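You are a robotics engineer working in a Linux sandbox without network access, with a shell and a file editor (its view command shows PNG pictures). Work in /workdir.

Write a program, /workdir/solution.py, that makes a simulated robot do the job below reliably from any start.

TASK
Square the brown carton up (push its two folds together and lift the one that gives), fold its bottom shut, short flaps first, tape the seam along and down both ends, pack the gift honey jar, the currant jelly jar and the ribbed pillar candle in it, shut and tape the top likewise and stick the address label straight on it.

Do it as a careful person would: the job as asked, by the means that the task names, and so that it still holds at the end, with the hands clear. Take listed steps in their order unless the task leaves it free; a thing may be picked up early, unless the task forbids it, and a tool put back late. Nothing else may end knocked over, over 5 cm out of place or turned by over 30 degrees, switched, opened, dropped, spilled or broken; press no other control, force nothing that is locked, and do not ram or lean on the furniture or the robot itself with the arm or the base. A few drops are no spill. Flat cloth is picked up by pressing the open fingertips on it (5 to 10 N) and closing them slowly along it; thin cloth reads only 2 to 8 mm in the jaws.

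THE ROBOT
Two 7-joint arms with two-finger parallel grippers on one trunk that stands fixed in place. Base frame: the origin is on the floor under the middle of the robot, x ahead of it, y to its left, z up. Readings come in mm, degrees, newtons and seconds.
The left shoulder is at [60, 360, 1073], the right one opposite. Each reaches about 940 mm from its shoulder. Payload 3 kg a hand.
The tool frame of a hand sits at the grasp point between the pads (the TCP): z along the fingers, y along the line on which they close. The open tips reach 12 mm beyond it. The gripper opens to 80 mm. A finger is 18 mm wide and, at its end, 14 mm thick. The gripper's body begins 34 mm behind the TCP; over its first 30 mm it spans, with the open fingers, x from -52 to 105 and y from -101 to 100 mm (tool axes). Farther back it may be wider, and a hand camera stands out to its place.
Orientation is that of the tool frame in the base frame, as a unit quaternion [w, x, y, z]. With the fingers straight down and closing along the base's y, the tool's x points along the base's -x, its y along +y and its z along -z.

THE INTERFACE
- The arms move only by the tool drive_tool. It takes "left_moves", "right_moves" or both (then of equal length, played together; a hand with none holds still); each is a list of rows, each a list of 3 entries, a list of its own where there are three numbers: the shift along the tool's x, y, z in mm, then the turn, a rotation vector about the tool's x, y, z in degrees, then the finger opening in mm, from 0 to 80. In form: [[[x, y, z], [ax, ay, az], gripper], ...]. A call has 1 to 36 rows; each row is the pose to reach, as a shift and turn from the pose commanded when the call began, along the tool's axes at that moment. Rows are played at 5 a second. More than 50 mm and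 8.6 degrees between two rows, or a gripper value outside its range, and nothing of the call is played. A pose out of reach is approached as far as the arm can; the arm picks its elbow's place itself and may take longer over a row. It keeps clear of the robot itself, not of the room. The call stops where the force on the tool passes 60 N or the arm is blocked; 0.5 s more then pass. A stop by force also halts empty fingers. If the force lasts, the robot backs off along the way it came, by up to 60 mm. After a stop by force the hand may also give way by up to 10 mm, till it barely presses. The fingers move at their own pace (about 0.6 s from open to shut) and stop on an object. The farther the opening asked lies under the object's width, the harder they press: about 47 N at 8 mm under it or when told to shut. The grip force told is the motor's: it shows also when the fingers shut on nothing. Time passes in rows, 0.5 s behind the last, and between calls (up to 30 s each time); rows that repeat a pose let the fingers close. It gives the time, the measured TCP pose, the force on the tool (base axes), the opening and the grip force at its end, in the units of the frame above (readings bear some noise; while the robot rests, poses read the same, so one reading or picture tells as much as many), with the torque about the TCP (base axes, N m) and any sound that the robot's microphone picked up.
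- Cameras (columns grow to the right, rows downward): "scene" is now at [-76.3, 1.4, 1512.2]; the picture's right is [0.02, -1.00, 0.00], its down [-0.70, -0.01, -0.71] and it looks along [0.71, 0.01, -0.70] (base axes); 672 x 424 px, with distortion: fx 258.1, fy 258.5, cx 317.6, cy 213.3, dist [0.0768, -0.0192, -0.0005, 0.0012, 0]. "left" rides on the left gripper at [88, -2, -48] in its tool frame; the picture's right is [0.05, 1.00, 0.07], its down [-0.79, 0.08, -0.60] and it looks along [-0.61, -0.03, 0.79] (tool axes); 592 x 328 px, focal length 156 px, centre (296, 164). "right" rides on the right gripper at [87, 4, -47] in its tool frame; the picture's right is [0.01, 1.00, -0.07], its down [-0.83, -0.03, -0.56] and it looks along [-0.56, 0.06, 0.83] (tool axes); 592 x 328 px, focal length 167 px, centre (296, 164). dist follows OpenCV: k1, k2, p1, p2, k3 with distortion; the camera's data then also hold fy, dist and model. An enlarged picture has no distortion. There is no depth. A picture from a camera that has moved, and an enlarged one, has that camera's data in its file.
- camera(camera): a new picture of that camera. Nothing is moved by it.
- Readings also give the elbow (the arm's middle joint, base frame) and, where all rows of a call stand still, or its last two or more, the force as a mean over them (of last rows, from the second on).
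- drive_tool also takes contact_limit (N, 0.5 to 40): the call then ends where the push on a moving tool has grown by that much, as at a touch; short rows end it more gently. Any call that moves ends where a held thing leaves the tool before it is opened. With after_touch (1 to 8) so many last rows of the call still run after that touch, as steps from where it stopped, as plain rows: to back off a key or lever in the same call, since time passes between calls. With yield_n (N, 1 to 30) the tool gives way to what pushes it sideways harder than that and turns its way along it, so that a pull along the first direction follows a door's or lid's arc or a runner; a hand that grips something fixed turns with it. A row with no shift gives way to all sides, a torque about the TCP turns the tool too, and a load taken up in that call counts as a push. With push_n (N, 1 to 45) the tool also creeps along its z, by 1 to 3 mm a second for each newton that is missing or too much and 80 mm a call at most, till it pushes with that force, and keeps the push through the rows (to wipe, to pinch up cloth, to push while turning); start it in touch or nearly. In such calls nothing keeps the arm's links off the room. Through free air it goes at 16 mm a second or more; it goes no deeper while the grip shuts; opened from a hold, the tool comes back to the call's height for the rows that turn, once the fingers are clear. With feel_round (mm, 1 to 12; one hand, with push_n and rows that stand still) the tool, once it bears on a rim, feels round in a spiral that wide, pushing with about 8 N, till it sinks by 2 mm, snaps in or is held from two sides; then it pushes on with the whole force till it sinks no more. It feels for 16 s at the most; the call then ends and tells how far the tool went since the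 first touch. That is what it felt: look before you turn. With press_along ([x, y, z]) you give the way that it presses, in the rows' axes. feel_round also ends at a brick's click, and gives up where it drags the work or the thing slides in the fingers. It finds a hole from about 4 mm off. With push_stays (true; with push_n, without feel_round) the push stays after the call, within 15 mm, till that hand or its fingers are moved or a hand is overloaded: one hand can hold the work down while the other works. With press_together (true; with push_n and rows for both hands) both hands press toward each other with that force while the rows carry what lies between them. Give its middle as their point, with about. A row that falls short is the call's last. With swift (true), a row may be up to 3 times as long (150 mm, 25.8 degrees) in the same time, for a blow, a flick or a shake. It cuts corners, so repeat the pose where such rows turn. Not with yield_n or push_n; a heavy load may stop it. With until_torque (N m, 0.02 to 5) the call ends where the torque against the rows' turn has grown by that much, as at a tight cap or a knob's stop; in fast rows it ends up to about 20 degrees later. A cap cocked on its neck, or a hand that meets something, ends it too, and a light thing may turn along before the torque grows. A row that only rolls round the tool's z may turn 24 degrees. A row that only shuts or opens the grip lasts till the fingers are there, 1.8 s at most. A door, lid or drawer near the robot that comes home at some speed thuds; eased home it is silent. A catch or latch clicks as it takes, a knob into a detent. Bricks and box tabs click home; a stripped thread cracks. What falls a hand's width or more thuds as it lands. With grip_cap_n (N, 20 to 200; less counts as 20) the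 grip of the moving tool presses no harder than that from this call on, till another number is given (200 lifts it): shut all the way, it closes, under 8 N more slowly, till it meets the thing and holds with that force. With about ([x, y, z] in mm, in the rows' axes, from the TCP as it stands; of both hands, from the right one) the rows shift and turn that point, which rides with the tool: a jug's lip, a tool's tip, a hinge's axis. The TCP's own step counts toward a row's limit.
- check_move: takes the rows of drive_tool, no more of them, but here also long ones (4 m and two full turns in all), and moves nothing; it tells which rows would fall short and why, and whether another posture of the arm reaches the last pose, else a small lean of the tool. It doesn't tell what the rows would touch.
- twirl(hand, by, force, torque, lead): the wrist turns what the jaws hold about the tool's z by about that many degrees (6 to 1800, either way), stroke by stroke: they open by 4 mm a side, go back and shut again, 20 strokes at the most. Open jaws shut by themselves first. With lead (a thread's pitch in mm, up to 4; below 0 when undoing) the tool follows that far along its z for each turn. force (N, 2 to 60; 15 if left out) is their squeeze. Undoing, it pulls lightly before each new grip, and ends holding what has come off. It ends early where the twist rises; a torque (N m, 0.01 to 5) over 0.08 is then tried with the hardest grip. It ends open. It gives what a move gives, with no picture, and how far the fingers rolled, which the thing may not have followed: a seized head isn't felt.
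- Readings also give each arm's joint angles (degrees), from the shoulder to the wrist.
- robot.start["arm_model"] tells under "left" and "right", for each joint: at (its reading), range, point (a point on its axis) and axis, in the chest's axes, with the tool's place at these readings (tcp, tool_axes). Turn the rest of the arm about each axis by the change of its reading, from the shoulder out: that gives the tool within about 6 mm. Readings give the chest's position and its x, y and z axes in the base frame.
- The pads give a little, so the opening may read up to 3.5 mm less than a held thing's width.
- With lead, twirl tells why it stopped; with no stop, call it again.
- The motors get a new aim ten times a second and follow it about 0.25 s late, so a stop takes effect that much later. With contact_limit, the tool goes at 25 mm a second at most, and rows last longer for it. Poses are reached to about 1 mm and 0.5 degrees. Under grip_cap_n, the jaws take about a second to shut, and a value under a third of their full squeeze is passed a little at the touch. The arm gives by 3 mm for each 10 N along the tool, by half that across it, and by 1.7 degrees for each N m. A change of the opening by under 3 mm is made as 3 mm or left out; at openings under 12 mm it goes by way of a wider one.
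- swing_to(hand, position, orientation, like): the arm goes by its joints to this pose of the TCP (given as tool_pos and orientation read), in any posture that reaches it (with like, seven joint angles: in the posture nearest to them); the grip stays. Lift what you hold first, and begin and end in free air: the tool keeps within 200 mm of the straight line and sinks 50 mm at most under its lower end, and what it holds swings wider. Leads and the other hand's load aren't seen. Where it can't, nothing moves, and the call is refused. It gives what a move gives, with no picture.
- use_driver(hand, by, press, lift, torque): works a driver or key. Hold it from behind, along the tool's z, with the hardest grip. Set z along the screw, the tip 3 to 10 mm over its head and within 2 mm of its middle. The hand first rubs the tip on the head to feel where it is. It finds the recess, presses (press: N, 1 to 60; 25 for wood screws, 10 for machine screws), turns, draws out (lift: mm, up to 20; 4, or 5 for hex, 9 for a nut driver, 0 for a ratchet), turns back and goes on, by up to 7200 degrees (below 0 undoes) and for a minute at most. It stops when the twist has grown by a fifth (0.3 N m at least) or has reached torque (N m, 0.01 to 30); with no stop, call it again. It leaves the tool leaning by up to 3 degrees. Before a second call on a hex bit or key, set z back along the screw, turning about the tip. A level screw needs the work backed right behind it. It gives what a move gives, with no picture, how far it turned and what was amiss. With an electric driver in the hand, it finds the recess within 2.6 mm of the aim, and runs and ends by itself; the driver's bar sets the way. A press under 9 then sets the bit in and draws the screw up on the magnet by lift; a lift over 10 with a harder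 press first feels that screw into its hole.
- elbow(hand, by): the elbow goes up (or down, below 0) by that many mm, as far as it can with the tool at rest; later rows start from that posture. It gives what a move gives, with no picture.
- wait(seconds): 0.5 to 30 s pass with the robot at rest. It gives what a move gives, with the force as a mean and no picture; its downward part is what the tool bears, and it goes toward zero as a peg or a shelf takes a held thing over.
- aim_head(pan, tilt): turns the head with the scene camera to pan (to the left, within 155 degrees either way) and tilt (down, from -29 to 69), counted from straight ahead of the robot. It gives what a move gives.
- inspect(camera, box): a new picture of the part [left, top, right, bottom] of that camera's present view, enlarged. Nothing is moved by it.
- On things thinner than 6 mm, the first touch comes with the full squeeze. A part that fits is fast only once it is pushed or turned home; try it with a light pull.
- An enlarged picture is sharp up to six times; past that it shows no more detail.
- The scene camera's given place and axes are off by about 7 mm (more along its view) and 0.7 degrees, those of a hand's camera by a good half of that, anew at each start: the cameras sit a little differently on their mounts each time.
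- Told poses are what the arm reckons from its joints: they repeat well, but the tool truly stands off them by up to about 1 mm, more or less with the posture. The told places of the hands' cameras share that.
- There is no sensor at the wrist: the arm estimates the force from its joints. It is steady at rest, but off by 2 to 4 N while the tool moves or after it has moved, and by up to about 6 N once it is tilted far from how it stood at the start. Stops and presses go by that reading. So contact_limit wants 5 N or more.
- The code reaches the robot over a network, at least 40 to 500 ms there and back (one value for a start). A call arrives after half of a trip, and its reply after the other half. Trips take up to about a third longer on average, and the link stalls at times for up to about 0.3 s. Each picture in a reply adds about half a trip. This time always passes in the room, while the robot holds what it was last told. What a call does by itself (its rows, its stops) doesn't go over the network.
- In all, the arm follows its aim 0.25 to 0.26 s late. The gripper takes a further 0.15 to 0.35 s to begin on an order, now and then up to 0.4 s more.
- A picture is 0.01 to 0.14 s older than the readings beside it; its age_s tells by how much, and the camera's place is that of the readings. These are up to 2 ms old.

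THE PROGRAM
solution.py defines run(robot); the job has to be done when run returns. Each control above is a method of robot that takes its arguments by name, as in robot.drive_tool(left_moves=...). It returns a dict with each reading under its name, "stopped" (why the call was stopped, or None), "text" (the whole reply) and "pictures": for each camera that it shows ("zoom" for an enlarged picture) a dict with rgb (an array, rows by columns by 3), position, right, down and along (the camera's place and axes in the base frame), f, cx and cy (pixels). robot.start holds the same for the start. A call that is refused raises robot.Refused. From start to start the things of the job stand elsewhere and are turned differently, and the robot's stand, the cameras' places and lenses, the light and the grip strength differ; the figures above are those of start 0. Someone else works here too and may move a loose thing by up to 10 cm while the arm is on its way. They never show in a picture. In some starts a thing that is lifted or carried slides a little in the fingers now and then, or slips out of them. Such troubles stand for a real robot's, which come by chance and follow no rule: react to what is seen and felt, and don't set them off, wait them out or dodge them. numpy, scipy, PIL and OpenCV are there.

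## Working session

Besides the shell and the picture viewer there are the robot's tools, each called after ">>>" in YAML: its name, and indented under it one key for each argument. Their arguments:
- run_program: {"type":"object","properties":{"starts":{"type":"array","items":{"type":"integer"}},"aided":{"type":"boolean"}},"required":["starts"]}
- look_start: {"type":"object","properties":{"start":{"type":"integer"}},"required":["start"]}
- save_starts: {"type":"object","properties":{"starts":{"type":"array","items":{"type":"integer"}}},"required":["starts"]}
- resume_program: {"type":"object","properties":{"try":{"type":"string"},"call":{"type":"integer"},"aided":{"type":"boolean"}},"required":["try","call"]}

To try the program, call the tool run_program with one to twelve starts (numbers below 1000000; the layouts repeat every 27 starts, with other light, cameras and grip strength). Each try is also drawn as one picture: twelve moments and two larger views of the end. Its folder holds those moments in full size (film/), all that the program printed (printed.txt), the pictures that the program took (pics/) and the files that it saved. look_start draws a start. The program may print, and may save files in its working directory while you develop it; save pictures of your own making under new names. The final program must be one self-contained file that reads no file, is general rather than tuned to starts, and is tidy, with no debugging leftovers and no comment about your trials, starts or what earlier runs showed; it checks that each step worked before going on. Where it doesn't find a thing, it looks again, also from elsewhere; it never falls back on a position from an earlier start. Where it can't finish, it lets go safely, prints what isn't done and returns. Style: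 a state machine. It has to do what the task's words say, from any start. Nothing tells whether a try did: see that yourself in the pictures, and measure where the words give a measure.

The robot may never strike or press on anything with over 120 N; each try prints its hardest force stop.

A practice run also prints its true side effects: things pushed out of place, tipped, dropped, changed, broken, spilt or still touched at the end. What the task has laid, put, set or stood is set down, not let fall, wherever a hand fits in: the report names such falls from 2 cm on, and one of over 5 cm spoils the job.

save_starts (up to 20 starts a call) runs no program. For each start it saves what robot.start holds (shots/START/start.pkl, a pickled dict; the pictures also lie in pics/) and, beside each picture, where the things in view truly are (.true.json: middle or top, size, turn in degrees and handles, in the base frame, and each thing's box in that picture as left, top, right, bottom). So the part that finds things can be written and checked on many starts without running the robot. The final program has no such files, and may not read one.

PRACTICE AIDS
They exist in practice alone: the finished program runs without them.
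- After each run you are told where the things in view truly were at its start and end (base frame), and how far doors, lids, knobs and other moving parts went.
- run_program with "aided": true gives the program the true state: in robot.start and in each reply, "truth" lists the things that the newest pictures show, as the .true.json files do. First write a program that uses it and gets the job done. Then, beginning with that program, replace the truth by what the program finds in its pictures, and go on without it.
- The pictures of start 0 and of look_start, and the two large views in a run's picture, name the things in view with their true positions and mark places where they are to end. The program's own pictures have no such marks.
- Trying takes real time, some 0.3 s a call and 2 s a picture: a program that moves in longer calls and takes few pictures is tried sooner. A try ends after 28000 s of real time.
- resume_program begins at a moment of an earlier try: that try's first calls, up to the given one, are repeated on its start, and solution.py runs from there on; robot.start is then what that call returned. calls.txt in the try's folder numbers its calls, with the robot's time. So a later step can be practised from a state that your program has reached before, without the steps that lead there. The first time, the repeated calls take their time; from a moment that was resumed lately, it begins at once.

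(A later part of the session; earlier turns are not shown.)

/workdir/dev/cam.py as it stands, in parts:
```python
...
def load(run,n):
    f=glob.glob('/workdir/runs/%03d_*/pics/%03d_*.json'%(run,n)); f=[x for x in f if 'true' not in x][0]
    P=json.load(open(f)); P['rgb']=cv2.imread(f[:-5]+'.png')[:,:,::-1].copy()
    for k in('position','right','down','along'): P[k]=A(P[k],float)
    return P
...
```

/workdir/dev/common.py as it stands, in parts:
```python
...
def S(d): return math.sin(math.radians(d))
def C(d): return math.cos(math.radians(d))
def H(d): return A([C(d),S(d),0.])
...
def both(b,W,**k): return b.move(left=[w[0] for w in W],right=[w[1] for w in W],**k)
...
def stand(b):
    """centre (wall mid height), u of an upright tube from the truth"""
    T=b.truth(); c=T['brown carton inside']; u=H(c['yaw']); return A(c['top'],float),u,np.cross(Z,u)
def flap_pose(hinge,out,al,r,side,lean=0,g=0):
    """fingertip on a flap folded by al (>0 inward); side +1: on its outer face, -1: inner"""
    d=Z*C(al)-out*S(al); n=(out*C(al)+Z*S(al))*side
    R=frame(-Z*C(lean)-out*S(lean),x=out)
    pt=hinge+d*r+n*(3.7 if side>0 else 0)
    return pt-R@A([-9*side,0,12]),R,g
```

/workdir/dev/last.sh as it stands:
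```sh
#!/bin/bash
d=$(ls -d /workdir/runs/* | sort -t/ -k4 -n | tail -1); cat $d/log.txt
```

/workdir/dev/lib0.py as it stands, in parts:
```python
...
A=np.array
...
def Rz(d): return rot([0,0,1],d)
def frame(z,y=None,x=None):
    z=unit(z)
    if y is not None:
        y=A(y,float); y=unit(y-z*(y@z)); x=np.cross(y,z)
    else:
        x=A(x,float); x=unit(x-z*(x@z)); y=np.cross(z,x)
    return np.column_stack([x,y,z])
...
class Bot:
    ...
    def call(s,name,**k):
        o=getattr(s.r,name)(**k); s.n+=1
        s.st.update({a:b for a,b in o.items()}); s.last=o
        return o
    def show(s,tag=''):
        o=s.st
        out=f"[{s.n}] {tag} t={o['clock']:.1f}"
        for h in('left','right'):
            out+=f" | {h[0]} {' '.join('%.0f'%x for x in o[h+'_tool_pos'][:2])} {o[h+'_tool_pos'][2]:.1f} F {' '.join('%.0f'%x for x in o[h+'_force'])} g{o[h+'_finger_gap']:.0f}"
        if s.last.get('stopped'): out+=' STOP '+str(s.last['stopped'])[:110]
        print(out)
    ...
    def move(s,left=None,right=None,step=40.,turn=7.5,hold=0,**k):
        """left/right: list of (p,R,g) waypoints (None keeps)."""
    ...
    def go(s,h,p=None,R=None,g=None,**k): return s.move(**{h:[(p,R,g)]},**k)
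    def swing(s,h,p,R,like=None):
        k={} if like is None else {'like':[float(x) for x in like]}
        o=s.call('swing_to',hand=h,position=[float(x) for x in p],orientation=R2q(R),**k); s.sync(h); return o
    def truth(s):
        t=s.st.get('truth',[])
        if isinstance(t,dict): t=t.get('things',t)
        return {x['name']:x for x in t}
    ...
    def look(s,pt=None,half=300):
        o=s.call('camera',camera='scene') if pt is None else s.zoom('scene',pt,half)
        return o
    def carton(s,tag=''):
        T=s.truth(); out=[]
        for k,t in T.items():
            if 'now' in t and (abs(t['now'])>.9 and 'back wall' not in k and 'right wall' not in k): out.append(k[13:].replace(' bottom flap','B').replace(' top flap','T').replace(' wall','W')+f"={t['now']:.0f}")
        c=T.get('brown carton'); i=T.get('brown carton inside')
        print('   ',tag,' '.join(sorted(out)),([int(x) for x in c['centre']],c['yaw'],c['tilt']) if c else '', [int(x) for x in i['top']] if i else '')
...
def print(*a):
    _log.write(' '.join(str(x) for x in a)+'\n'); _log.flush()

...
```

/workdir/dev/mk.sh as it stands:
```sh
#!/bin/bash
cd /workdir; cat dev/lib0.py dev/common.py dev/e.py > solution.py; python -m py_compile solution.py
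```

```bash
cd /workdir; ls start0 start0/pics; cat shots/9/pics/*scene*.true.json | python -c "
import json,sys
d=json.load(sys.stdin)
for t in (d if isinstance(d,list) else d.get('things',d)): print(t)
"; ls runs | tail -5; cat runs/032_start9/log.txt; python dev/mont.py -c 2 -w 672 -r 32 all
```

```text
start0:
pics

start0/pics:
000_left.json
000_left.png
000_right.json
000_right.png
000_scene.json
000_scene.png
{'name': 'gift honey jar', 'centre': [807.0, 313.0, 765.0], 'size': [52.0, 52.0, 70.0], 'yaw': -30.0, 'tilt': 0, 'foot_top_z': [730.0, 800.0], 'box': [260, 171, 276, 193]}
{'name': 'brown carton inside', 'top': [646.0, -42.0, 814.0], 'size': [208.0, 148.0], 'yaw': -86.0}
{'name': 'currant jelly jar', 'centre': [709.0, 159.0, 765.0], 'size': [52.0, 52.0, 70.0], 'yaw': -72.0, 'tilt': 0, 'foot_top_z': [730.0, 800.0], 'box': [298, 190, 313, 212]}
{'name': 'ribbed pillar candle', 'centre': [638.0, 315.0, 760.0], 'size': [48.0, 48.0, 60.0], 'yaw': -141.0, 'tilt': 0, 'foot_top_z': [730.0, 790.0], 'box': [248, 205, 265, 227]}
{'name': 'address label', 'centre': [903.0, 125.0, 805.0], 'size': [76.0, 114.0, 0.0], 'yaw': -94.0, 'tilt': 0, 'foot_top_z': [805.0, 806.0], 'box': [308, 150, 332, 169]}
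{'name': 'brown carton front bottom flap', 'centre': [599.0, -45.0, 732.0], 'handles': [[564.0, -12.0, 732.0]], 'moves': 'turns', 'axis': [-0.07, 1.0, 0.0], 'pivot': [640.0, -42.0, 732.0], 'now': 0.0, 'shut_open': [90.0, 0.0], 'box': [331, 224, 399, 244]}
{'name': 'brown carton left bottom flap', 'centre': [601.0, -15.0, 739.0], 'handles': [[570.0, -43.0, 739.0]], 'moves': 'turns', 'axis': [0.07, -1.0, 0.03], 'pivot': [641.0, -12.0, 739.0], 'now': 0.0, 'shut_open': [90.0, 0.0], 'box': [331, 222, 380, 242]}
{'name': 'brown carton back bottom flap', 'centre': [611.0, -205.0, 741.0], 'handles': [[581.0, -243.0, 741.0]], 'moves': 'turns', 'axis': [0.07, -1.0, 0.0], 'pivot': [651.0, -202.0, 741.0], 'now': 0.0, 'shut_open': [90.0, 0.0], 'box': [379, 221, 449, 242]}
{'name': 'brown carton left wall', 'centre': [686.0, -9.0, 739.0], 'moves': 'turns', 'axis': [-1.0, -0.07, 0.0], 'pivot': [691.0, -89.0, 740.0], 'now': 2.0, 'shut_open': [90.0, 0.0], 'box': [330, 203, 378, 224]}
{'name': 'brown carton back wall', 'centre': [699.0, -198.0, 741.0], 'moves': 'turns', 'axis': [-1.0, -0.07, 0.0], 'pivot': [707.0, -308.0, 739.0], 'now': 178.0, 'shut_open': [90.0, 0.0], 'box': [375, 201, 444, 223]}
{'name': 'brown carton left top flap', 'centre': [770.0, -3.0, 739.0], 'handles': [[802.0, 0.0, 739.0]], 'moves': 'turns', 'axis': [-0.07, 1.0, -0.03], 'pivot': [730.0, -6.0, 739.0], 'now': 0.0, 'shut_open': [90.0, 0.0], 'box': [331, 188, 374, 205]}
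{'name': 'brown carton front top flap', 'centre': [776.0, -32.0, 732.0], 'handles': [[808.0, -30.0, 732.0]], 'moves': 'turns', 'axis': [0.07, -1.0, 0.0], 'pivot': [736.0, -35.0, 732.0], 'now': 0.0, 'shut_open': [90.0, 0.0]}
{'name': 'brown carton back top flap', 'centre': [788.0, -192.0, 741.0], 'handles': [[820.0, -190.0, 741.0]], 'moves': 'turns', 'axis': [-0.07, 1.0, 0.0], 'pivot': [747.0, -195.0, 741.0], 'now': 0.0, 'shut_open': [90.0, 0.0], 'box': [373, 186, 435, 202]}
{'name': 'parcel string ball', 'centre': [789.0, 449.0, 760.0], 'size': [76.0, 76.0, 60.0], 'yaw': -117.0, 'tilt': 0, 'foot_top_z': [730.0, 790.0], 'box': [219, 174, 242, 196]}
028_start9
029_start18
030_start18
031_start9
032_start9
[3] pre t=31.2 | l 533 190 1026.0 F 0 1 -0 g40 | r 560 -256 894.6 F 0 -1 2 g40
[-10.5, 21.6, 3.2, 145.8, 121.9, 82.5, -79.9]
[5] pinch t=36.5 | l 533 190 1025.9 F 0 1 -1 g40 | r 589 -222 894.7 F -1 -2 0 g3
     leftW=83 ([683, -147, 732], -60.0, 0) [646, -167, 814]
23.8
[6] up t=42.7 | l 533 190 1025.7 F 1 -0 0 g40 | r 708 -3 1008.8 F 0 1 -1 g3
     backB=-3 leftW=83 ([581, -101, 882], -45.0, 87) [637, -45, 928]
[20.4, 45.8, 6.3, 59.3, 14.4, 82.5, 67.3]
[9] down t=45.1 | l 533 190 1025.8 F 0 -0 0 g40 | r 707 -2 979.0 F 0 0 -0 g3
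     leftW=83 ([578, -103, 860], -45.0, 90) [636, -46, 902]
     leftW=83 ([578, -103, 859], -45.0, 90) [636, -45, 901]
[636. -45. 907.]
[13] above t=53.2 | l 624 44 1078.8 F -0 -2 -1 g0 | r 640 -81 1080.4 F -1 -0 -1 g0 STOP stopped in row 11 (left hand): the force on the tool passed its limit at 93 N (the readings are from after the
[16] 15 t=58.6 | l 702 10 975.6 F -3 -3 -1 g0 | r 567 -96 976.7 F 3 5 1 g0
     backB=-12 frontB=-13 leftW=85 ([592, -112, 859], -37.0, 90) [640, -47, 901]
[17] 30 t=60.1 | l 712 20 971.2 F -4 -2 4 g0 | r 558 -107 971.7 F 4 5 3 g0
     backB=-26 frontB=-25 leftW=84 ([600, -119, 859], -33.0, 90) [645, -50, 901]
    rest backB=-10 frontB=-9 leftW=84 ([604, -119, 859], -30.0, 90) [645, -49, 901]
[19] 45 t=64.2 | l 721 30 962.7 F -4 -3 4 g0 | r 550 -117 963.5 F 4 3 5 g0
     backB=-42 frontB=-41 leftW=78 ([598, -115, 859], -30.0, 90) [639, -44, 901]
[20] 60 t=65.7 | l 728 39 950.2 F -2 1 5 g0 | r 544 -124 951.3 F 3 1 6 g0
     backB=-59 frontB=-57 leftW=78 ([598, -114, 859], -31.0, 90) [639, -44, 901]
    rest backB=-28 frontB=-27 leftW=78 ([600, -115, 859], -29.0, 90) [639, -44, 901]
[22] 75 t=70.7 | l 732 43 935.4 F -4 -2 4 g0 | r 539 -128 936.1 F 5 4 5 g0
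     backB=-75 frontB=-74 leftW=77 ([596, -113, 859], -31.0, 90) [639, -43, 901]
[23] 90 t=72.2 | l 733 44 921.2 F -3 -0 6 g0 | r 538 -130 921.3 F 2 3 6 g0
     backB=-90 frontB=-90 leftW=77 ([596, -113, 859], -31.0, 90) [639, -43, 901]
    rest backB=-46 frontB=-46 leftW=77 ([597, -114, 859], -31.0, 90) [638, -43, 901]
[26] 105 t=79.0 | l 731 42 907.2 F -0 -2 9 g0 | r 540 -128 907.4 F 2 3 8 g0
     backB=-114 frontB=-112 leftW=77 ([596, -112, 859], -32.0, 90) [639, -43, 901]
[27] 120 t=80.5 | l 728 40 891.4 F 2 1 6 g0 | r 543 -125 891.5 F -1 1 7 g0
     backB=-138 frontB=-137 leftW=77 ([596, -113, 859], -32.0, 90) [639, -43, 901]
    rest backB=-72 frontB=-73 leftW=85 ([596, -116, 859], -38.0, 90) [645, -51, 901]
/workdir/runs/032_start9 (1344, 1690) ['015_scene.png', '024_scene.png', '025_zoom.png', '030_zoom.png', '033_zoom.png', '046_zoom.png', '054_zoom.png']
```

View /workdir/start0/pics/000_scene.png

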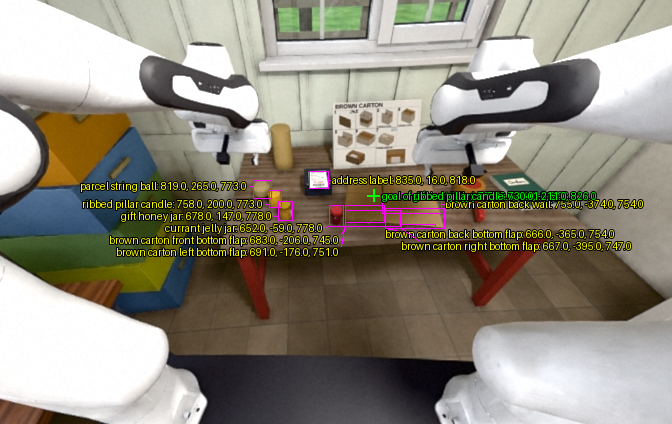

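View /tmp/m.png

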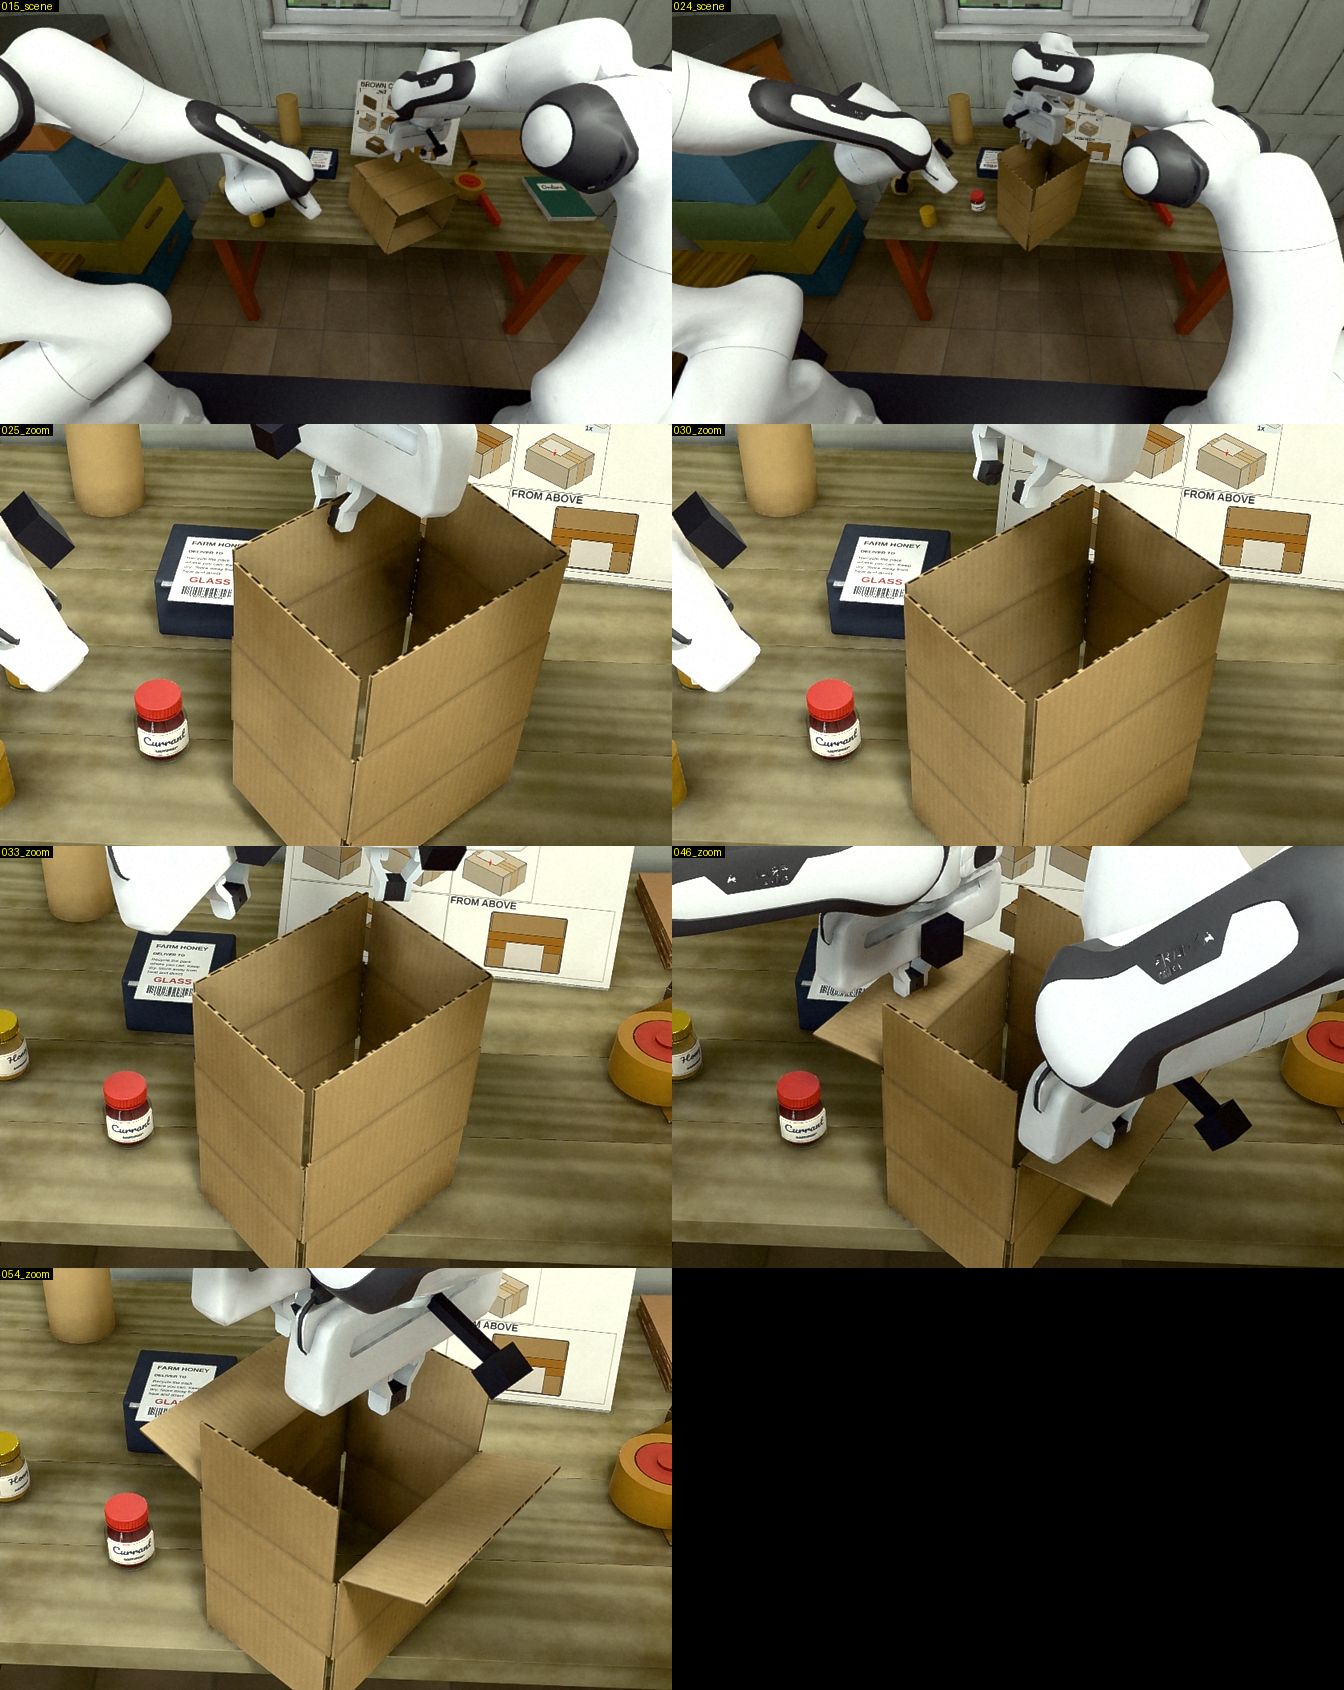

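```bash
cd /workdir
cat > dev/e.py <<'E'
def run(robot):
    b=Bot(robot); zt=730; b.call('camera',camera='scene'); b.grip['left']=b.grip['right']=0
    c,u,v=stand(b); th=b.truth()['brown carton left wall']['now']; print(c,th)
    c=c+v*0; yaw=math.degrees(math.atan2(u[1],u[0])); w=H(yaw+th)
    c=c+u*163*C(th)/2; c[2]=zt+128+44; print(c)
    n=np.cross(w,Z)
    def P(al,r=55,dz=0,lean=25,dx=0):
        W=[flap_pose(c-u*110,-n,al,r,1,lean),flap_pose(c+u*110,n,al,r,1,lean)]
        return [(p+Z*dz+s*n*dx,R,g) for (p,R,g),s in zip(W,(-1,1))]
    pl,Rl=b.cmd['left']; pr,Rr=b.cmd['right']
    b.move(left=[(pl+A([0,150,20]),)],right=[(pr+A([0,-200,20]),)])
    W=P(0,55,110,dx=60)
    b.swing('left',*W[0][:2]); b.swing('right',*W[1][:2]); b.show('above'); print(b.st['left_joint angles'],b.st['right_joint angles'])
    both(b,[P(0,55,0,dx=25)],step=25); b.look(c,300)
    both(b,[P(a) for a in(0,15,30)],step=10,hold=2); b.show(30); b.carton()
    both(b,[P(a) for a in(45,60)],step=10,hold=2); b.show(60); b.carton()
    both(b,[P(a,50) for a in(75,90)],step=10,hold=2); b.show(90); b.carton()
    both(b,[P(a,50) for a in(105,)],step=10,hold=2); b.show(105); b.carton(); b.look(c,300)
    both(b,[P(a,50) for a in(90,75,60,45,30)]+[P(30,50,60,dx=40)],step=15,hold=2); b.show('rest'); b.carton(); b.look(c,300)
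E
dev/mk.sh
```

```text
(no output)
```

>>> resume_program:
  try: "032_start9"
  call: 39
  aided: true

```text
start 9: the program crashed; ended at 91 s after 4 calls; force stops 2, the hardest at 93 N; side effects: none; picture: runs/033_start9/film.png
truly, at the start (base frame, mm): gift honey jar middle [807.0, 313.0, 765.0], turned -30.0 degrees; brown carton inside top [646.0, -42.0, 814.0], turned -86.0 degrees; currant jelly jar middle [709.0, 159.0, 765.0], turned -72.0 degrees; ribbed pillar candle middle [638.0, 315.0, 760.0], turned -141.0 degrees; address label middle [903.0, 125.0, 805.0], turned -94.0 degrees; brown carton front bottom flap middle [599.0, -45.0, 732.0], turned to 0.0 degrees (shut 90.0, open 0.0); brown carton left bottom flap middle [601.0, -15.0, 739.0], turned to 0.0 degrees (shut 90.0, open 0.0); brown carton back bottom flap middle [611.0, -205.0, 741.0], turned to 0.0 degrees (shut 90.0, open 0.0); brown carton left wall middle [686.0, -9.0, 739.0], turned to 2.0 degrees (shut 90.0, open 0.0); brown carton back wall middle [699.0, -198.0, 741.0], turned to 178.0 degrees (shut 90.0, open 0.0); brown carton left top flap middle [770.0, -3.0, 739.0], turned to 0.0 degrees (shut 90.0, open 0.0); brown carton front top flap middle [776.0, -32.0, 732.0], turned to 0.0 degrees (shut 90.0, open 0.0); brown carton back top flap middle [788.0, -192.0, 741.0], turned to 0.0 degrees (shut 90.0, open 0.0); parcel string ball middle [789.0, 449.0, 760.0], turned -117.0 degrees
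truly, at the end (base frame, mm): brown carton middle [596.0, -116.0, 859.0], turned -38.0 degrees; gift honey jar middle [807.0, 313.0, 765.0], turned -30.0 degrees; brown carton inside top [645.0, -51.0, 901.0], turned -38.0 degrees; currant jelly jar middle [709.0, 159.0, 765.0], turned -72.0 degrees; ribbed pillar candle middle [638.0, 315.0, 760.0], turned -141.0 degrees; address label middle [903.0, 125.0, 805.0], turned -94.0 degrees; brown carton left bottom flap middle [563.0, 12.0, 944.0], turned to 0.0 degrees (shut 90.0, open 0.0); brown carton front bottom flap middle [572.0, -147.0, 919.0], turned to -72.6 degrees (shut 90.0, open 0.0); brown carton left wall middle [563.0, 12.0, 859.0], turned to 84.8 degrees (shut 90.0, open 0.0); brown carton right bottom flap middle [739.0, -124.0, 944.0], turned to -0.0 degrees (shut 90.0, open 0.0); brown carton back bottom flap middle [730.0, 35.0, 920.0], turned to -72.4 degrees (shut 90.0, open 0.0); brown carton back wall middle [706.0, 4.0, 859.0], turned to 95.2 degrees (shut 90.0, open 0.0); brown carton right wall middle [740.0, -124.0, 859.0], turned to 84.8 degrees (shut 90.0, open 0.0); brown carton left top flap middle [563.0, 12.0, 774.0], turned to 0.0 degrees (shut 90.0, open 0.0); brown carton front top flap middle [596.0, -116.0, 770.0], turned to 0.1 degrees (shut 90.0, open 0.0); brown carton right top flap middle [739.0, -124.0, 774.0], turned to -0.0 degrees (shut 90.0, open 0.0)
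truly, parts that move: brown carton front bottom flap turns from 90 (shut) to 0 (open) degrees: 0 at the start, -137.4 to 0.2 on the way, -72.6 at the end; brown carton left bottom flap turns from 90 (shut) to 0 (open) degrees: 0 at the start, 0 to 0 on the way, 0 at the end; brown carton back bottom flap turns from 90 (shut) to 0 (open) degrees: 0 at the start, -137.7 to 0 on the way, -72.4 at the end; brown carton left wall turns from 90 (shut) to 0 (open) degrees: 2 at the start, 2 to 85 on the way, 84.8 at the end; brown carton back wall turns from 90 (shut) to 0 (open) degrees: 178 at the start, 95 to 178 on the way, 95.2 at the end; brown carton left top flap turns from 90 (shut) to 0 (open) degrees: 0 at the start, 0 to 0 on the way, 0 at the end; brown carton front top flap turns from 90 (shut) to 0 (open) degrees: 0 at the start, -0.3 to 0.2 on the way, 0.1 at the end; brown carton back top flap turns from 90 (shut) to 0 (open) degrees: 0 at the start, 0 to 0.5 on the way, 0.3 at the end
Traceback (most recent call last):
  File "solution.py", line 203, in run
    b.swing('left',*W[0][:2]); b.swing('right',*W[1][:2]); b.show('above'); print(b.st['left_joint angles'],b.st['right_joint angles'])
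                               ~~~~~~~^^^^^^^^^^^^^^^^^^^
  File "solution.py", line 74, in swing
    o=s.call('swing_to',hand=h,position=[float(x) for x in p],orientation=R2q(R),**k); s.sync(h); return o
  File "solution.py", line 31, in call
    o=getattr(s.r,name)(**k); s.n+=1
Refused: it found no way there; nothing moved
```

```bash
cd /workdir; dev/last.sh; python dev/mont.py -c 2 -w 600 last3
```

```text
[645. -51. 901.] 84.8
[650.820685   -55.54761753 902.        ]
/workdir/runs/033_start9 (1200, 378) ['056_zoom.png', '057_scene.png']
```

View /tmp/m.png

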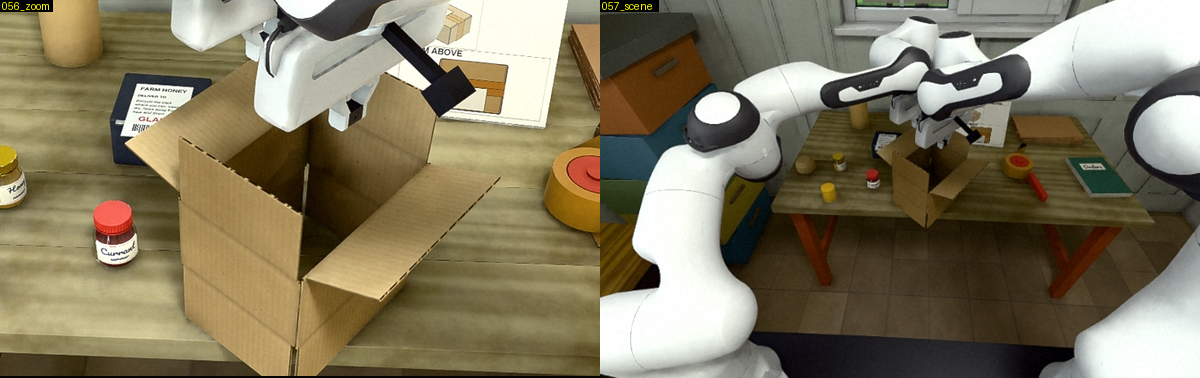

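```bash
cd /workdir; cat >> dev/common.py <<'E'

def side_pose(hinge,out,al,r,side=1,lean=0,g=80,xdir=None):
    """open hand, closing along out; the leading finger's outer tip edge on the flap (al>0 inward)"""
    d=Z*C(al)-out*S(al); n=(out*C(al)+Z*S(al))*side
    R=frame(-Z*C(lean)-out*S(lean),y=out)
    if R[:,0]@(A([-1,0,0]) if xdir is None else xdir)<0: R=R@Rz(180)
    sy=np.sign(R[:,1]@out)
    pt=hinge+d*r+n*(3.7 if side>0 else 0)
    return pt-R@A([0,-side*sy*(g/2+14),12]),R,g
def tube(b,zt):
    c,u,v=stand(b); T=b.truth()
    th=T['brown carton left wall']['now'] if 'brown carton left wall' in T else T['brown carton right wall']['now']
    yaw=math.degrees(math.atan2(u[1],u[0])); w=H(yaw+th); c=c+u*163*C(th)/2; c[2]=zt+128
    return c,u,v,w,np.cross(w,Z)
E
cat > dev/e.py <<'E'
def run(robot):
    b=Bot(robot); zt=730; b.call('camera',camera='scene'); b.grip['left']=b.grip['right']=0
    c,u,v,w,n=tube(b,zt); ch=c+Z*44
    def P(al,r=55,dz=0,lean=8,dx=0):
        W=[side_pose(ch-u*110,-n,al,r,1,lean),side_pose(ch+u*110,n,al,r,1,lean)]
        return [(p+Z*dz+s*n*dx,R,g) for (p,R,g),s in zip(W,(-1,1))]
    pl,Rl=b.cmd['left']; pr,Rr=b.cmd['right']
    b.move(left=[(pl+A([-50,150,0]),)],right=[(pr+A([0,-200,0]),)])
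    W=P(0,55,100,dx=30)
    b.swing('left',*W[0][:2]); b.swing('right',*W[1][:2]); b.show('above'); print(b.st['left_joint angles'],b.st['right_joint angles'])
    both(b,[P(0,55,100,dx=30),P(0,55,0,dx=25)],step=25); b.look(c,300)
    both(b,[P(a) for a in(0,15,30)],step=10,hold=2); b.show(30); b.carton()
    both(b,[P(a) for a in(45,60)],step=10,hold=2); b.show(60); b.carton()
    both(b,[P(a,48) for a in(75,90)],step=10,hold=2); b.show(90); b.carton()
    both(b,[P(a,48) for a in(105,)],step=10,hold=2); b.show(105); b.carton(); b.look(c,300)
    both(b,[P(a,48) for a in(90,75,60,45,30)]+[P(30,50,70,dx=40)],step=15,hold=2); b.show('rest'); b.carton(); b.look(c,300)
    print(b.n)
    c,u,v,w,n=tube(b,zt); ch=c+Z*48
    def Q(al,r=55,dz=0,lean=8,dx=0):
        W=[side_pose(ch+v*79.6,v,al,r,1,lean),side_pose(ch-v*79.6,-v,al,r,1,lean)]
        return [(p+Z*dz+s*v*dx,R,g) for (p,R,g),s in zip(W,(1,-1))]
    pl,Rl=b.cmd['left']; pr,Rr=b.cmd['right']
    b.move(left=[(pl+A([0,100,30]),)],right=[(pr+A([-50,-100,30]),)])
    W=Q(-72,82,80,0,25)
    b.swing('left',*W[0][:2]); b.swing('right',*W[1][:2]); b.show('above'); print(b.st['left_joint angles'],b.st['right_joint angles'])
    both(b,[Q(-72,82,-10,0,20)],step=25); b.look(c,300)
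    both(b,[Q(a,82,-10,0) for a in(-72,-60,-45,-30)],step=10,hold=2); b.show(-30); b.carton()
    both(b,[Q(a,68) for a in(-15,0)],step=10,hold=2); b.show(0); b.carton()
    for a in(10,20,30,45,60):
        o=both(b,[Q(a,60)],step=3,hold=2,contact_limit=25); b.show(a); b.carton()
        if o['stopped']: break
    b.look(c,300)
E
dev/mk.sh
```

```text
(no output)
```

>>> resume_program:
  try: "032_start9"
  call: 39
  aided: true

```text
start 9: the program ran to its end; ended at 133 s after 26 calls; force stops 1, the hardest at 67 N; side effects: parcel back bottom is still touched; parcel front bottom is still touched; picture: runs/034_start9/film.png
truly, at the start (base frame, mm): gift honey jar middle [807.0, 313.0, 765.0], turned -30.0 degrees; brown carton inside top [646.0, -42.0, 814.0], turned -86.0 degrees; currant jelly jar middle [709.0, 159.0, 765.0], turned -72.0 degrees; ribbed pillar candle middle [638.0, 315.0, 760.0], turned -141.0 degrees; address label middle [903.0, 125.0, 805.0], turned -94.0 degrees; brown carton front bottom flap middle [599.0, -45.0, 732.0], turned to 0.0 degrees (shut 90.0, open 0.0); brown carton left bottom flap middle [601.0, -15.0, 739.0], turned to 0.0 degrees (shut 90.0, open 0.0); brown carton back bottom flap middle [611.0, -205.0, 741.0], turned to 0.0 degrees (shut 90.0, open 0.0); brown carton left wall middle [686.0, -9.0, 739.0], turned to 2.0 degrees (shut 90.0, open 0.0); brown carton back wall middle [699.0, -198.0, 741.0], turned to 178.0 degrees (shut 90.0, open 0.0); brown carton left top flap middle [770.0, -3.0, 739.0], turned to 0.0 degrees (shut 90.0, open 0.0); brown carton front top flap middle [776.0, -32.0, 732.0], turned to 0.0 degrees (shut 90.0, open 0.0); brown carton back top flap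 middle [788.0, -192.0, 741.0], turned to 0.0 degrees (shut 90.0, open 0.0); parcel string ball middle [789.0, 449.0, 760.0], turned -117.0 degrees
truly, at the end (base frame, mm): brown carton middle [609.0, -113.0, 859.0], turned -37.0 degrees; gift honey jar middle [807.0, 313.0, 765.0], turned -30.0 degrees; brown carton inside top [659.0, -48.0, 901.0], turned -37.0 degrees; currant jelly jar middle [709.0, 159.0, 765.0], turned -72.0 degrees; ribbed pillar candle middle [638.0, 315.0, 760.0], turned -141.0 degrees; address label middle [903.0, 125.0, 805.0], turned -94.0 degrees; brown carton front bottom flap middle [611.0, -111.0, 948.0], turned to 4.4 degrees (shut 90.0, open 0.0); brown carton back bottom flap middle [707.0, 14.0, 948.0], turned to 4.4 degrees (shut 90.0, open 0.0); brown carton back wall middle [709.0, 17.0, 859.0], turned to 90.1 degrees (shut 90.0, open 0.0); brown carton right bottom flap middle [721.0, -96.0, 926.0], turned to 55.3 degrees (shut 90.0, open 0.0); brown carton left bottom flap middle [597.0, -1.0, 926.0], turned to 56.4 degrees (shut 90.0, open 0.0); brown carton right wall middle [747.0, -116.0, 859.0], turned to 89.9 degrees (shut 90.0, open 0.0); brown carton left wall middle [570.0, 20.0, 859.0], turned to 89.9 degrees (shut 90.0, open 0.0); brown carton front top flap middle [609.0, -113.0, 770.0], turned to 0.3 degrees (shut 90.0, open 0.0); brown carton back top flap middle [708.0, 16.0, 770.0], turned to 0.7 degrees (shut 90.0, open 0.0); brown carton right top flap middle [747.0, -117.0, 774.0], turned to -0.0 degrees (shut 90.0, open 0.0)
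truly, parts that move: brown carton front bottom flap turns from 90 (shut) to 0 (open) degrees: 0 at the start, -72.6 to 4.5 on the way, 4.4 at the end; brown carton left bottom flap turns from 90 (shut) to 0 (open) degrees: 0 at the start, 0 to 107.6 on the way, 56.4 at the end; brown carton back bottom flap turns from 90 (shut) to 0 (open) degrees: 0 at the start, -72.4 to 4.5 on the way, 4.4 at the end; brown carton left wall turns from 90 (shut) to 0 (open) degrees: 2 at the start, 2 to 89.9 on the way, 89.9 at the end; brown carton back wall turns from 90 (shut) to 0 (open) degrees: 178 at the start, 90.1 to 178 on the way, 90.1 at the end; brown carton left top flap turns from 90 (shut) to 0 (open) degrees: 0 at the start, 0 to 0 on the way, 0 at the end; brown carton front top flap turns from 90 (shut) to 0 (open) degrees: 0 at the start, -5.2 to 0.3 on the way, 0.3 at the end; brown carton back top flap turns from 90 (shut) to 0 (open) degrees: 0 at the start, -0.2 to 5.3 on the way, 0.7 at the end
```

```bash
cd /workdir; dev/last.sh; python dev/mont.py -c 3 -w 500 last6
```

```text
[4] above t=94.7 | l 499 73 1061.1 F 1 0 -2 g0 | r 802 -184 1061.4 F -0 0 -0 g0
[-54.8, -44.5, 75.8, 126.6, 51.2, 67.6, 44.3] [13.2, 58.4, -5.5, 28.4, 11.2, 98.0, -35.6]
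[8] 30 t=99.7 | l 541 35 955.7 F -4 4 -0 g80 | r 761 -147 956.0 F 6 -4 -1 g80
     backB=-72 frontB=-72 leftB=29 leftW=84 rightB=27 ([594, -115, 859], -38.0, 90) [644, -50, 901]
[9] 60 t=101.6 | l 557 20 937.5 F -4 4 1 g80 | r 745 -132 938.5 F 5 -4 2 g80
     backB=-72 frontB=-72 leftB=60 leftW=84 rightB=56 ([594, -115, 859], -38.0, 90) [644, -50, 901]
[10] 90 t=103.5 | l 560 18 916.1 F -0 1 12 g80 | r 742 -127 916.0 F 1 0 11 g80
     backB=-72 frontB=-72 leftB=82 leftW=85 rightB=82 ([596, -115, 859], -37.0, 90) [645, -50, 901]
[11] 105 t=105.0 | l 559 18 900.2 F 3 0 5 g80 | r 742 -127 901.0 F -2 2 6 g80
     backB=-72 frontB=-72 leftB=108 leftW=88 rightB=106 ([600, -119, 859], -36.0, 90) [648, -53, 901]
[13] rest t=108.5 | l 511 62 1021.7 F 1 0 -0 g80 | r 791 -174 1021.2 F 0 1 -1 g80
     backB=-72 frontB=-72 leftB=56 leftW=88 rightB=55 ([599, -119, 859], -36.0, 90) [648, -53, 901]
14
[17] above t=118.4 | l 790 137 1020.0 F 2 1 0 g80 | r 511 -247 1019.7 F 0 1 -1 g80
[-11.7, 58.9, 58.9, 55.8, -47.1, 85.6, -2.4] [-16.6, -12.1, 30.1, 138.5, 7.7, 52.1, 44.3]
[20] -30 t=123.4 | l 755 89 976.4 F 3 2 -2 g80 | r 546 -199 976.8 F -2 -2 -2 g80
     backB=-30 frontB=-30 leftB=56 leftW=86 rightB=55 ([598, -119, 860], -36.0, 90) [646, -52, 901]
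[21] 0 t=125.5 | l 732 58 977.7 F 2 2 -2 g80 | r 569 -167 977.8 F -1 -2 -0 g80
     leftB=56 leftW=87 rightB=55 ([599, -118, 859], -36.0, 90) [647, -52, 901]
[22] 10 t=127.6 | l 730 54 975.5 F 7 11 9 g79 | r 575 -161 975.9 F -10 -10 12 g79
     backB=4 backT=1 frontB=4 frontT=-1 leftB=56 leftW=90 rightB=55 ([601, -117, 859], -39.0, 90) [652, -53, 901]
[23] 20 t=129.5 | l 729 55 975.6 F 17 25 12 g78 | r 579 -156 975.3 F -23 -22 18 g78
     backB=4 backT=4 frontB=4 frontT=-3 leftB=56 leftW=90 rightB=55 ([603, -115, 859], -38.0, 90) [654, -51, 901]
[24] 30 t=131.3 | l 730 56 975.5 F 28 40 18 g76 | r 583 -153 974.7 F -35 -34 28 g76
     backB=4 backT=5 frontB=4 frontT=-5 leftB=56 leftW=90 rightB=55 ([605, -113, 859], -38.0, 90) [656, -49, 901]
[25] 45 t=132.5 | l 735 62 975.8 F 8 11 0 g79 | r 585 -156 974.3 F -6 -12 2 g79 STOP stopped in row 3 (right hand): the force on the tool passed its limit at 67 N (the readings are from after the
     backB=4 frontB=4 leftB=56 leftW=90 rightB=55 ([610, -113, 859], -37.0, 90) [660, -48, 901]
/workdir/runs/034_start9 (1500, 628) ['065_scene.png', '066_zoom.png', '072_zoom.png', '074_zoom.png', '081_zoom.png', '090_zoom.png']
```

View /tmp/m.png

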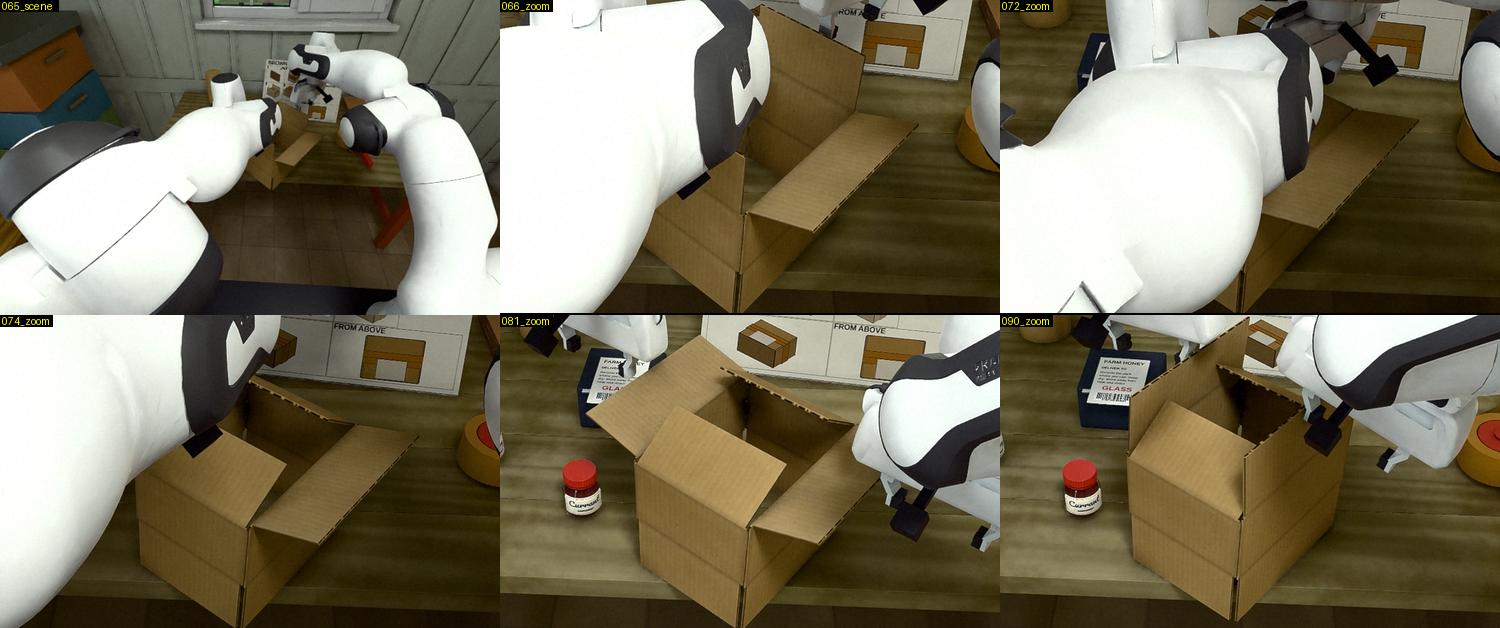

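```bash
cd /workdir
sed -n '38,60p' runs/034_start9/calls.txt | cut -c1-100
cat > dev/e.py <<'E'
def run(robot):
    b=Bot(robot); zt=730; b.call('camera',camera='scene'); b.grip['left']=b.grip['right']=80
    c,u,v,w,n=tube(b,zt); ch=c+Z*48
    def Q(sg,al,r=55,dz=0,lean=8,dx=0,du=0):
        p,R,g=side_pose(ch+sg*v*79.6+u*du,sg*v,al,r,1,lean); return p+Z*dz+sg*v*dx,R,g
    pl,Rl=b.cmd['left']; pr,Rr=b.cmd['right']
    b.move(left=[(pl+A([50,150,20]),)],right=[(pr+A([0,0,20]),)])
    W=Q(1,-72,82,80,0,25); b.go('left',W[0],W[1]); b.show('above'); print(b.st['left_joint angles'])
    RA=frame(-Z*C(8)+v*S(8),x=-v); pa=ch-v*45+Z*12
    b.move(right=[(pa+Z*110,RA,76),(pa+Z*55,)]); b.go('right',pa+Z*-4,step=10,hold=2); b.show('hold'); b.carton(); b.look(c,300); print(b.st['right_joint angles'])
    b.move(left=[Q(1,-72,82,-10,0,20)],step=25)
    for seq in([(-72,82,-10,0),(-60,82,-10,0)],[(-45,82,-10,0),(-30,82,-10,0)],[(-15,70,0,4),(0,68)],[(10,66),(20,64)],[(35,58,0,15),(50,50,0,22)],[(70,45,0,22)]):
        o=b.move(left=[Q(1,*a) for a in seq],step=10,hold=2); b.show(seq[-1][0]); b.carton()
    b.look(c,300)
    b.move(right=[(pa+Z*110,)],step=20); b.carton('A off')
    W=Q(-1,-72,82,80,0,25)
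    b.move(right=[(pa+Z*110-v*100,),W],left=[Q(1,90,45,0,22)]); b.show('B down'); b.carton(); print(b.n)
    b.move(right=[Q(-1,-72,82,-10,0,20)],step=25)
    for seq in([(-72,82,-10,0),(-60,82,-10,0)],[(-45,82,-10,0),(-30,82,-10,0)],[(-15,70,0,4),(0,68)],[(10,66),(20,64)],[(35,58,0,15),(50,50,0,22)],[(70,42,0,22)],[(90,40,0,22)]):
        o=b.move(right=[Q(-1,*a) for a in seq],step=10,hold=2); b.show(seq[-1][0]); b.carton()
    b.look(c,300)
    b.move(left=[Q(1,50,60,0,22),Q(1,30,60,60,22,40)],right=[Q(-1,50,60,0,22),Q(-1,30,60,60,22,40)],step=20); b.carton('rest'); b.look(c,300)
E
dev/mk.sh
```

```text
38 84.7 s drive_tool
39 84.9 s inspect
40 85.1 s camera
41 87.1 s drive_tool
42 91.1 s swing_to
43 94.7 s swing_to
44 96.6 s drive_tool
45 96.7 s camera
46 97.0 s inspect
47 99.7 s drive_tool
48 101.6 s drive_tool
49 103.5 s drive_tool
50 105.0 s drive_tool
51 105.2 s inspect
52 108.5 s drive_tool
53 108.7 s inspect
54 110.9 s drive_tool
55 114.6 s swing_to
56 118.4 s swing_to
57 120.1 s drive_tool
58 120.2 s inspect
59 123.4 s drive_tool
60 125.5 s drive_tool
```

>>> resume_program:
  try: "034_start9"
  call: 53
  aided: true

```text
start 9: the program ran to its end; ended at 156 s after 28 calls; force stops 0; side effects: none; picture: runs/035_start9/film.png
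truly, at the start (base frame, mm): gift honey jar middle [807.0, 313.0, 765.0], turned -30.0 degrees; brown carton inside top [646.0, -42.0, 814.0], turned -86.0 degrees; currant jelly jar middle [709.0, 159.0, 765.0], turned -72.0 degrees; ribbed pillar candle middle [638.0, 315.0, 760.0], turned -141.0 degrees; address label middle [903.0, 125.0, 805.0], turned -94.0 degrees; brown carton front bottom flap middle [599.0, -45.0, 732.0], turned to 0.0 degrees (shut 90.0, open 0.0); brown carton left bottom flap middle [601.0, -15.0, 739.0], turned to 0.0 degrees (shut 90.0, open 0.0); brown carton back bottom flap middle [611.0, -205.0, 741.0], turned to 0.0 degrees (shut 90.0, open 0.0); brown carton left wall middle [686.0, -9.0, 739.0], turned to 2.0 degrees (shut 90.0, open 0.0); brown carton back wall middle [699.0, -198.0, 741.0], turned to 178.0 degrees (shut 90.0, open 0.0); brown carton left top flap middle [770.0, -3.0, 739.0], turned to 0.0 degrees (shut 90.0, open 0.0); brown carton front top flap middle [776.0, -32.0, 732.0], turned to 0.0 degrees (shut 90.0, open 0.0); brown carton back top flap middle [788.0, -192.0, 741.0], turned to 0.0 degrees (shut 90.0, open 0.0); parcel string ball middle [789.0, 449.0, 760.0], turned -117.0 degrees
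truly, at the end (base frame, mm): brown carton middle [611.0, -117.0, 859.0], turned -37.0 degrees; brown carton inside top [660.0, -52.0, 901.0], turned -37.0 degrees; currant jelly jar middle [709.0, 159.0, 765.0], turned -72.0 degrees; ribbed pillar candle middle [638.0, 315.0, 760.0], turned -141.0 degrees; address label middle [903.0, 125.0, 805.0], turned -94.0 degrees; brown carton back bottom flap middle [697.0, -3.0, 942.0], turned to 29.9 degrees (shut 90.0, open 0.0); brown carton front bottom flap middle [620.0, -105.0, 945.0], turned to 21.8 degrees (shut 90.0, open 0.0); brown carton back wall middle [710.0, 13.0, 859.0], turned to 90.5 degrees (shut 90.0, open 0.0); brown carton left bottom flap middle [603.0, -10.0, 908.0], turned to 84.0 degrees (shut 90.0, open 0.0); brown carton right bottom flap middle [718.0, -94.0, 906.0], turned to 85.6 degrees (shut 90.0, open 0.0); brown carton left wall middle [571.0, 15.0, 859.0], turned to 89.5 degrees (shut 90.0, open 0.0); brown carton right wall middle [750.0, -119.0, 859.0], turned to 89.5 degrees (shut 90.0, open 0.0); brown carton back top flap middle [709.0, 13.0, 770.0], turned to 0.2 degrees (shut 90.0, open 0.0); brown carton front top flap middle [611.0, -117.0, 770.0], turned to 0.8 degrees (shut 90.0, open 0.0); brown carton left top flap middle [571.0, 15.0, 774.0], turned to -0.0 degrees (shut 90.0, open 0.0); brown carton right top flap middle [750.0, -119.0, 774.0], turned to -0.0 degrees (shut 90.0, open 0.0)
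truly, parts that move: brown carton front bottom flap turns from 90 (shut) to 0 (open) degrees: 0 at the start, -72.6 to 88.9 on the way, 21.8 at the end; brown carton left bottom flap turns from 90 (shut) to 0 (open) degrees: 0 at the start, 0 to 107.6 on the way, 84 at the end; brown carton back bottom flap turns from 90 (shut) to 0 (open) degrees: 0 at the start, -72.4 to 90 on the way, 29.9 at the end; brown carton left wall turns from 90 (shut) to 0 (open) degrees: 2 at the start, 2 to 89.5 on the way, 89.5 at the end; brown carton back wall turns from 90 (shut) to 0 (open) degrees: 178 at the start, 90.5 to 178 on the way, 90.5 at the end; brown carton left top flap turns from 90 (shut) to 0 (open) degrees: 0 at the start, 0 to 0 on the way, -0 at the end; brown carton front top flap turns from 90 (shut) to 0 (open) degrees: 0 at the start, 0 to 2 on the way, 0.8 at the end; brown carton back top flap turns from 90 (shut) to 0 (open) degrees: 0 at the start, -0.6 to 1.1 on the way, 0.2 at the end
```

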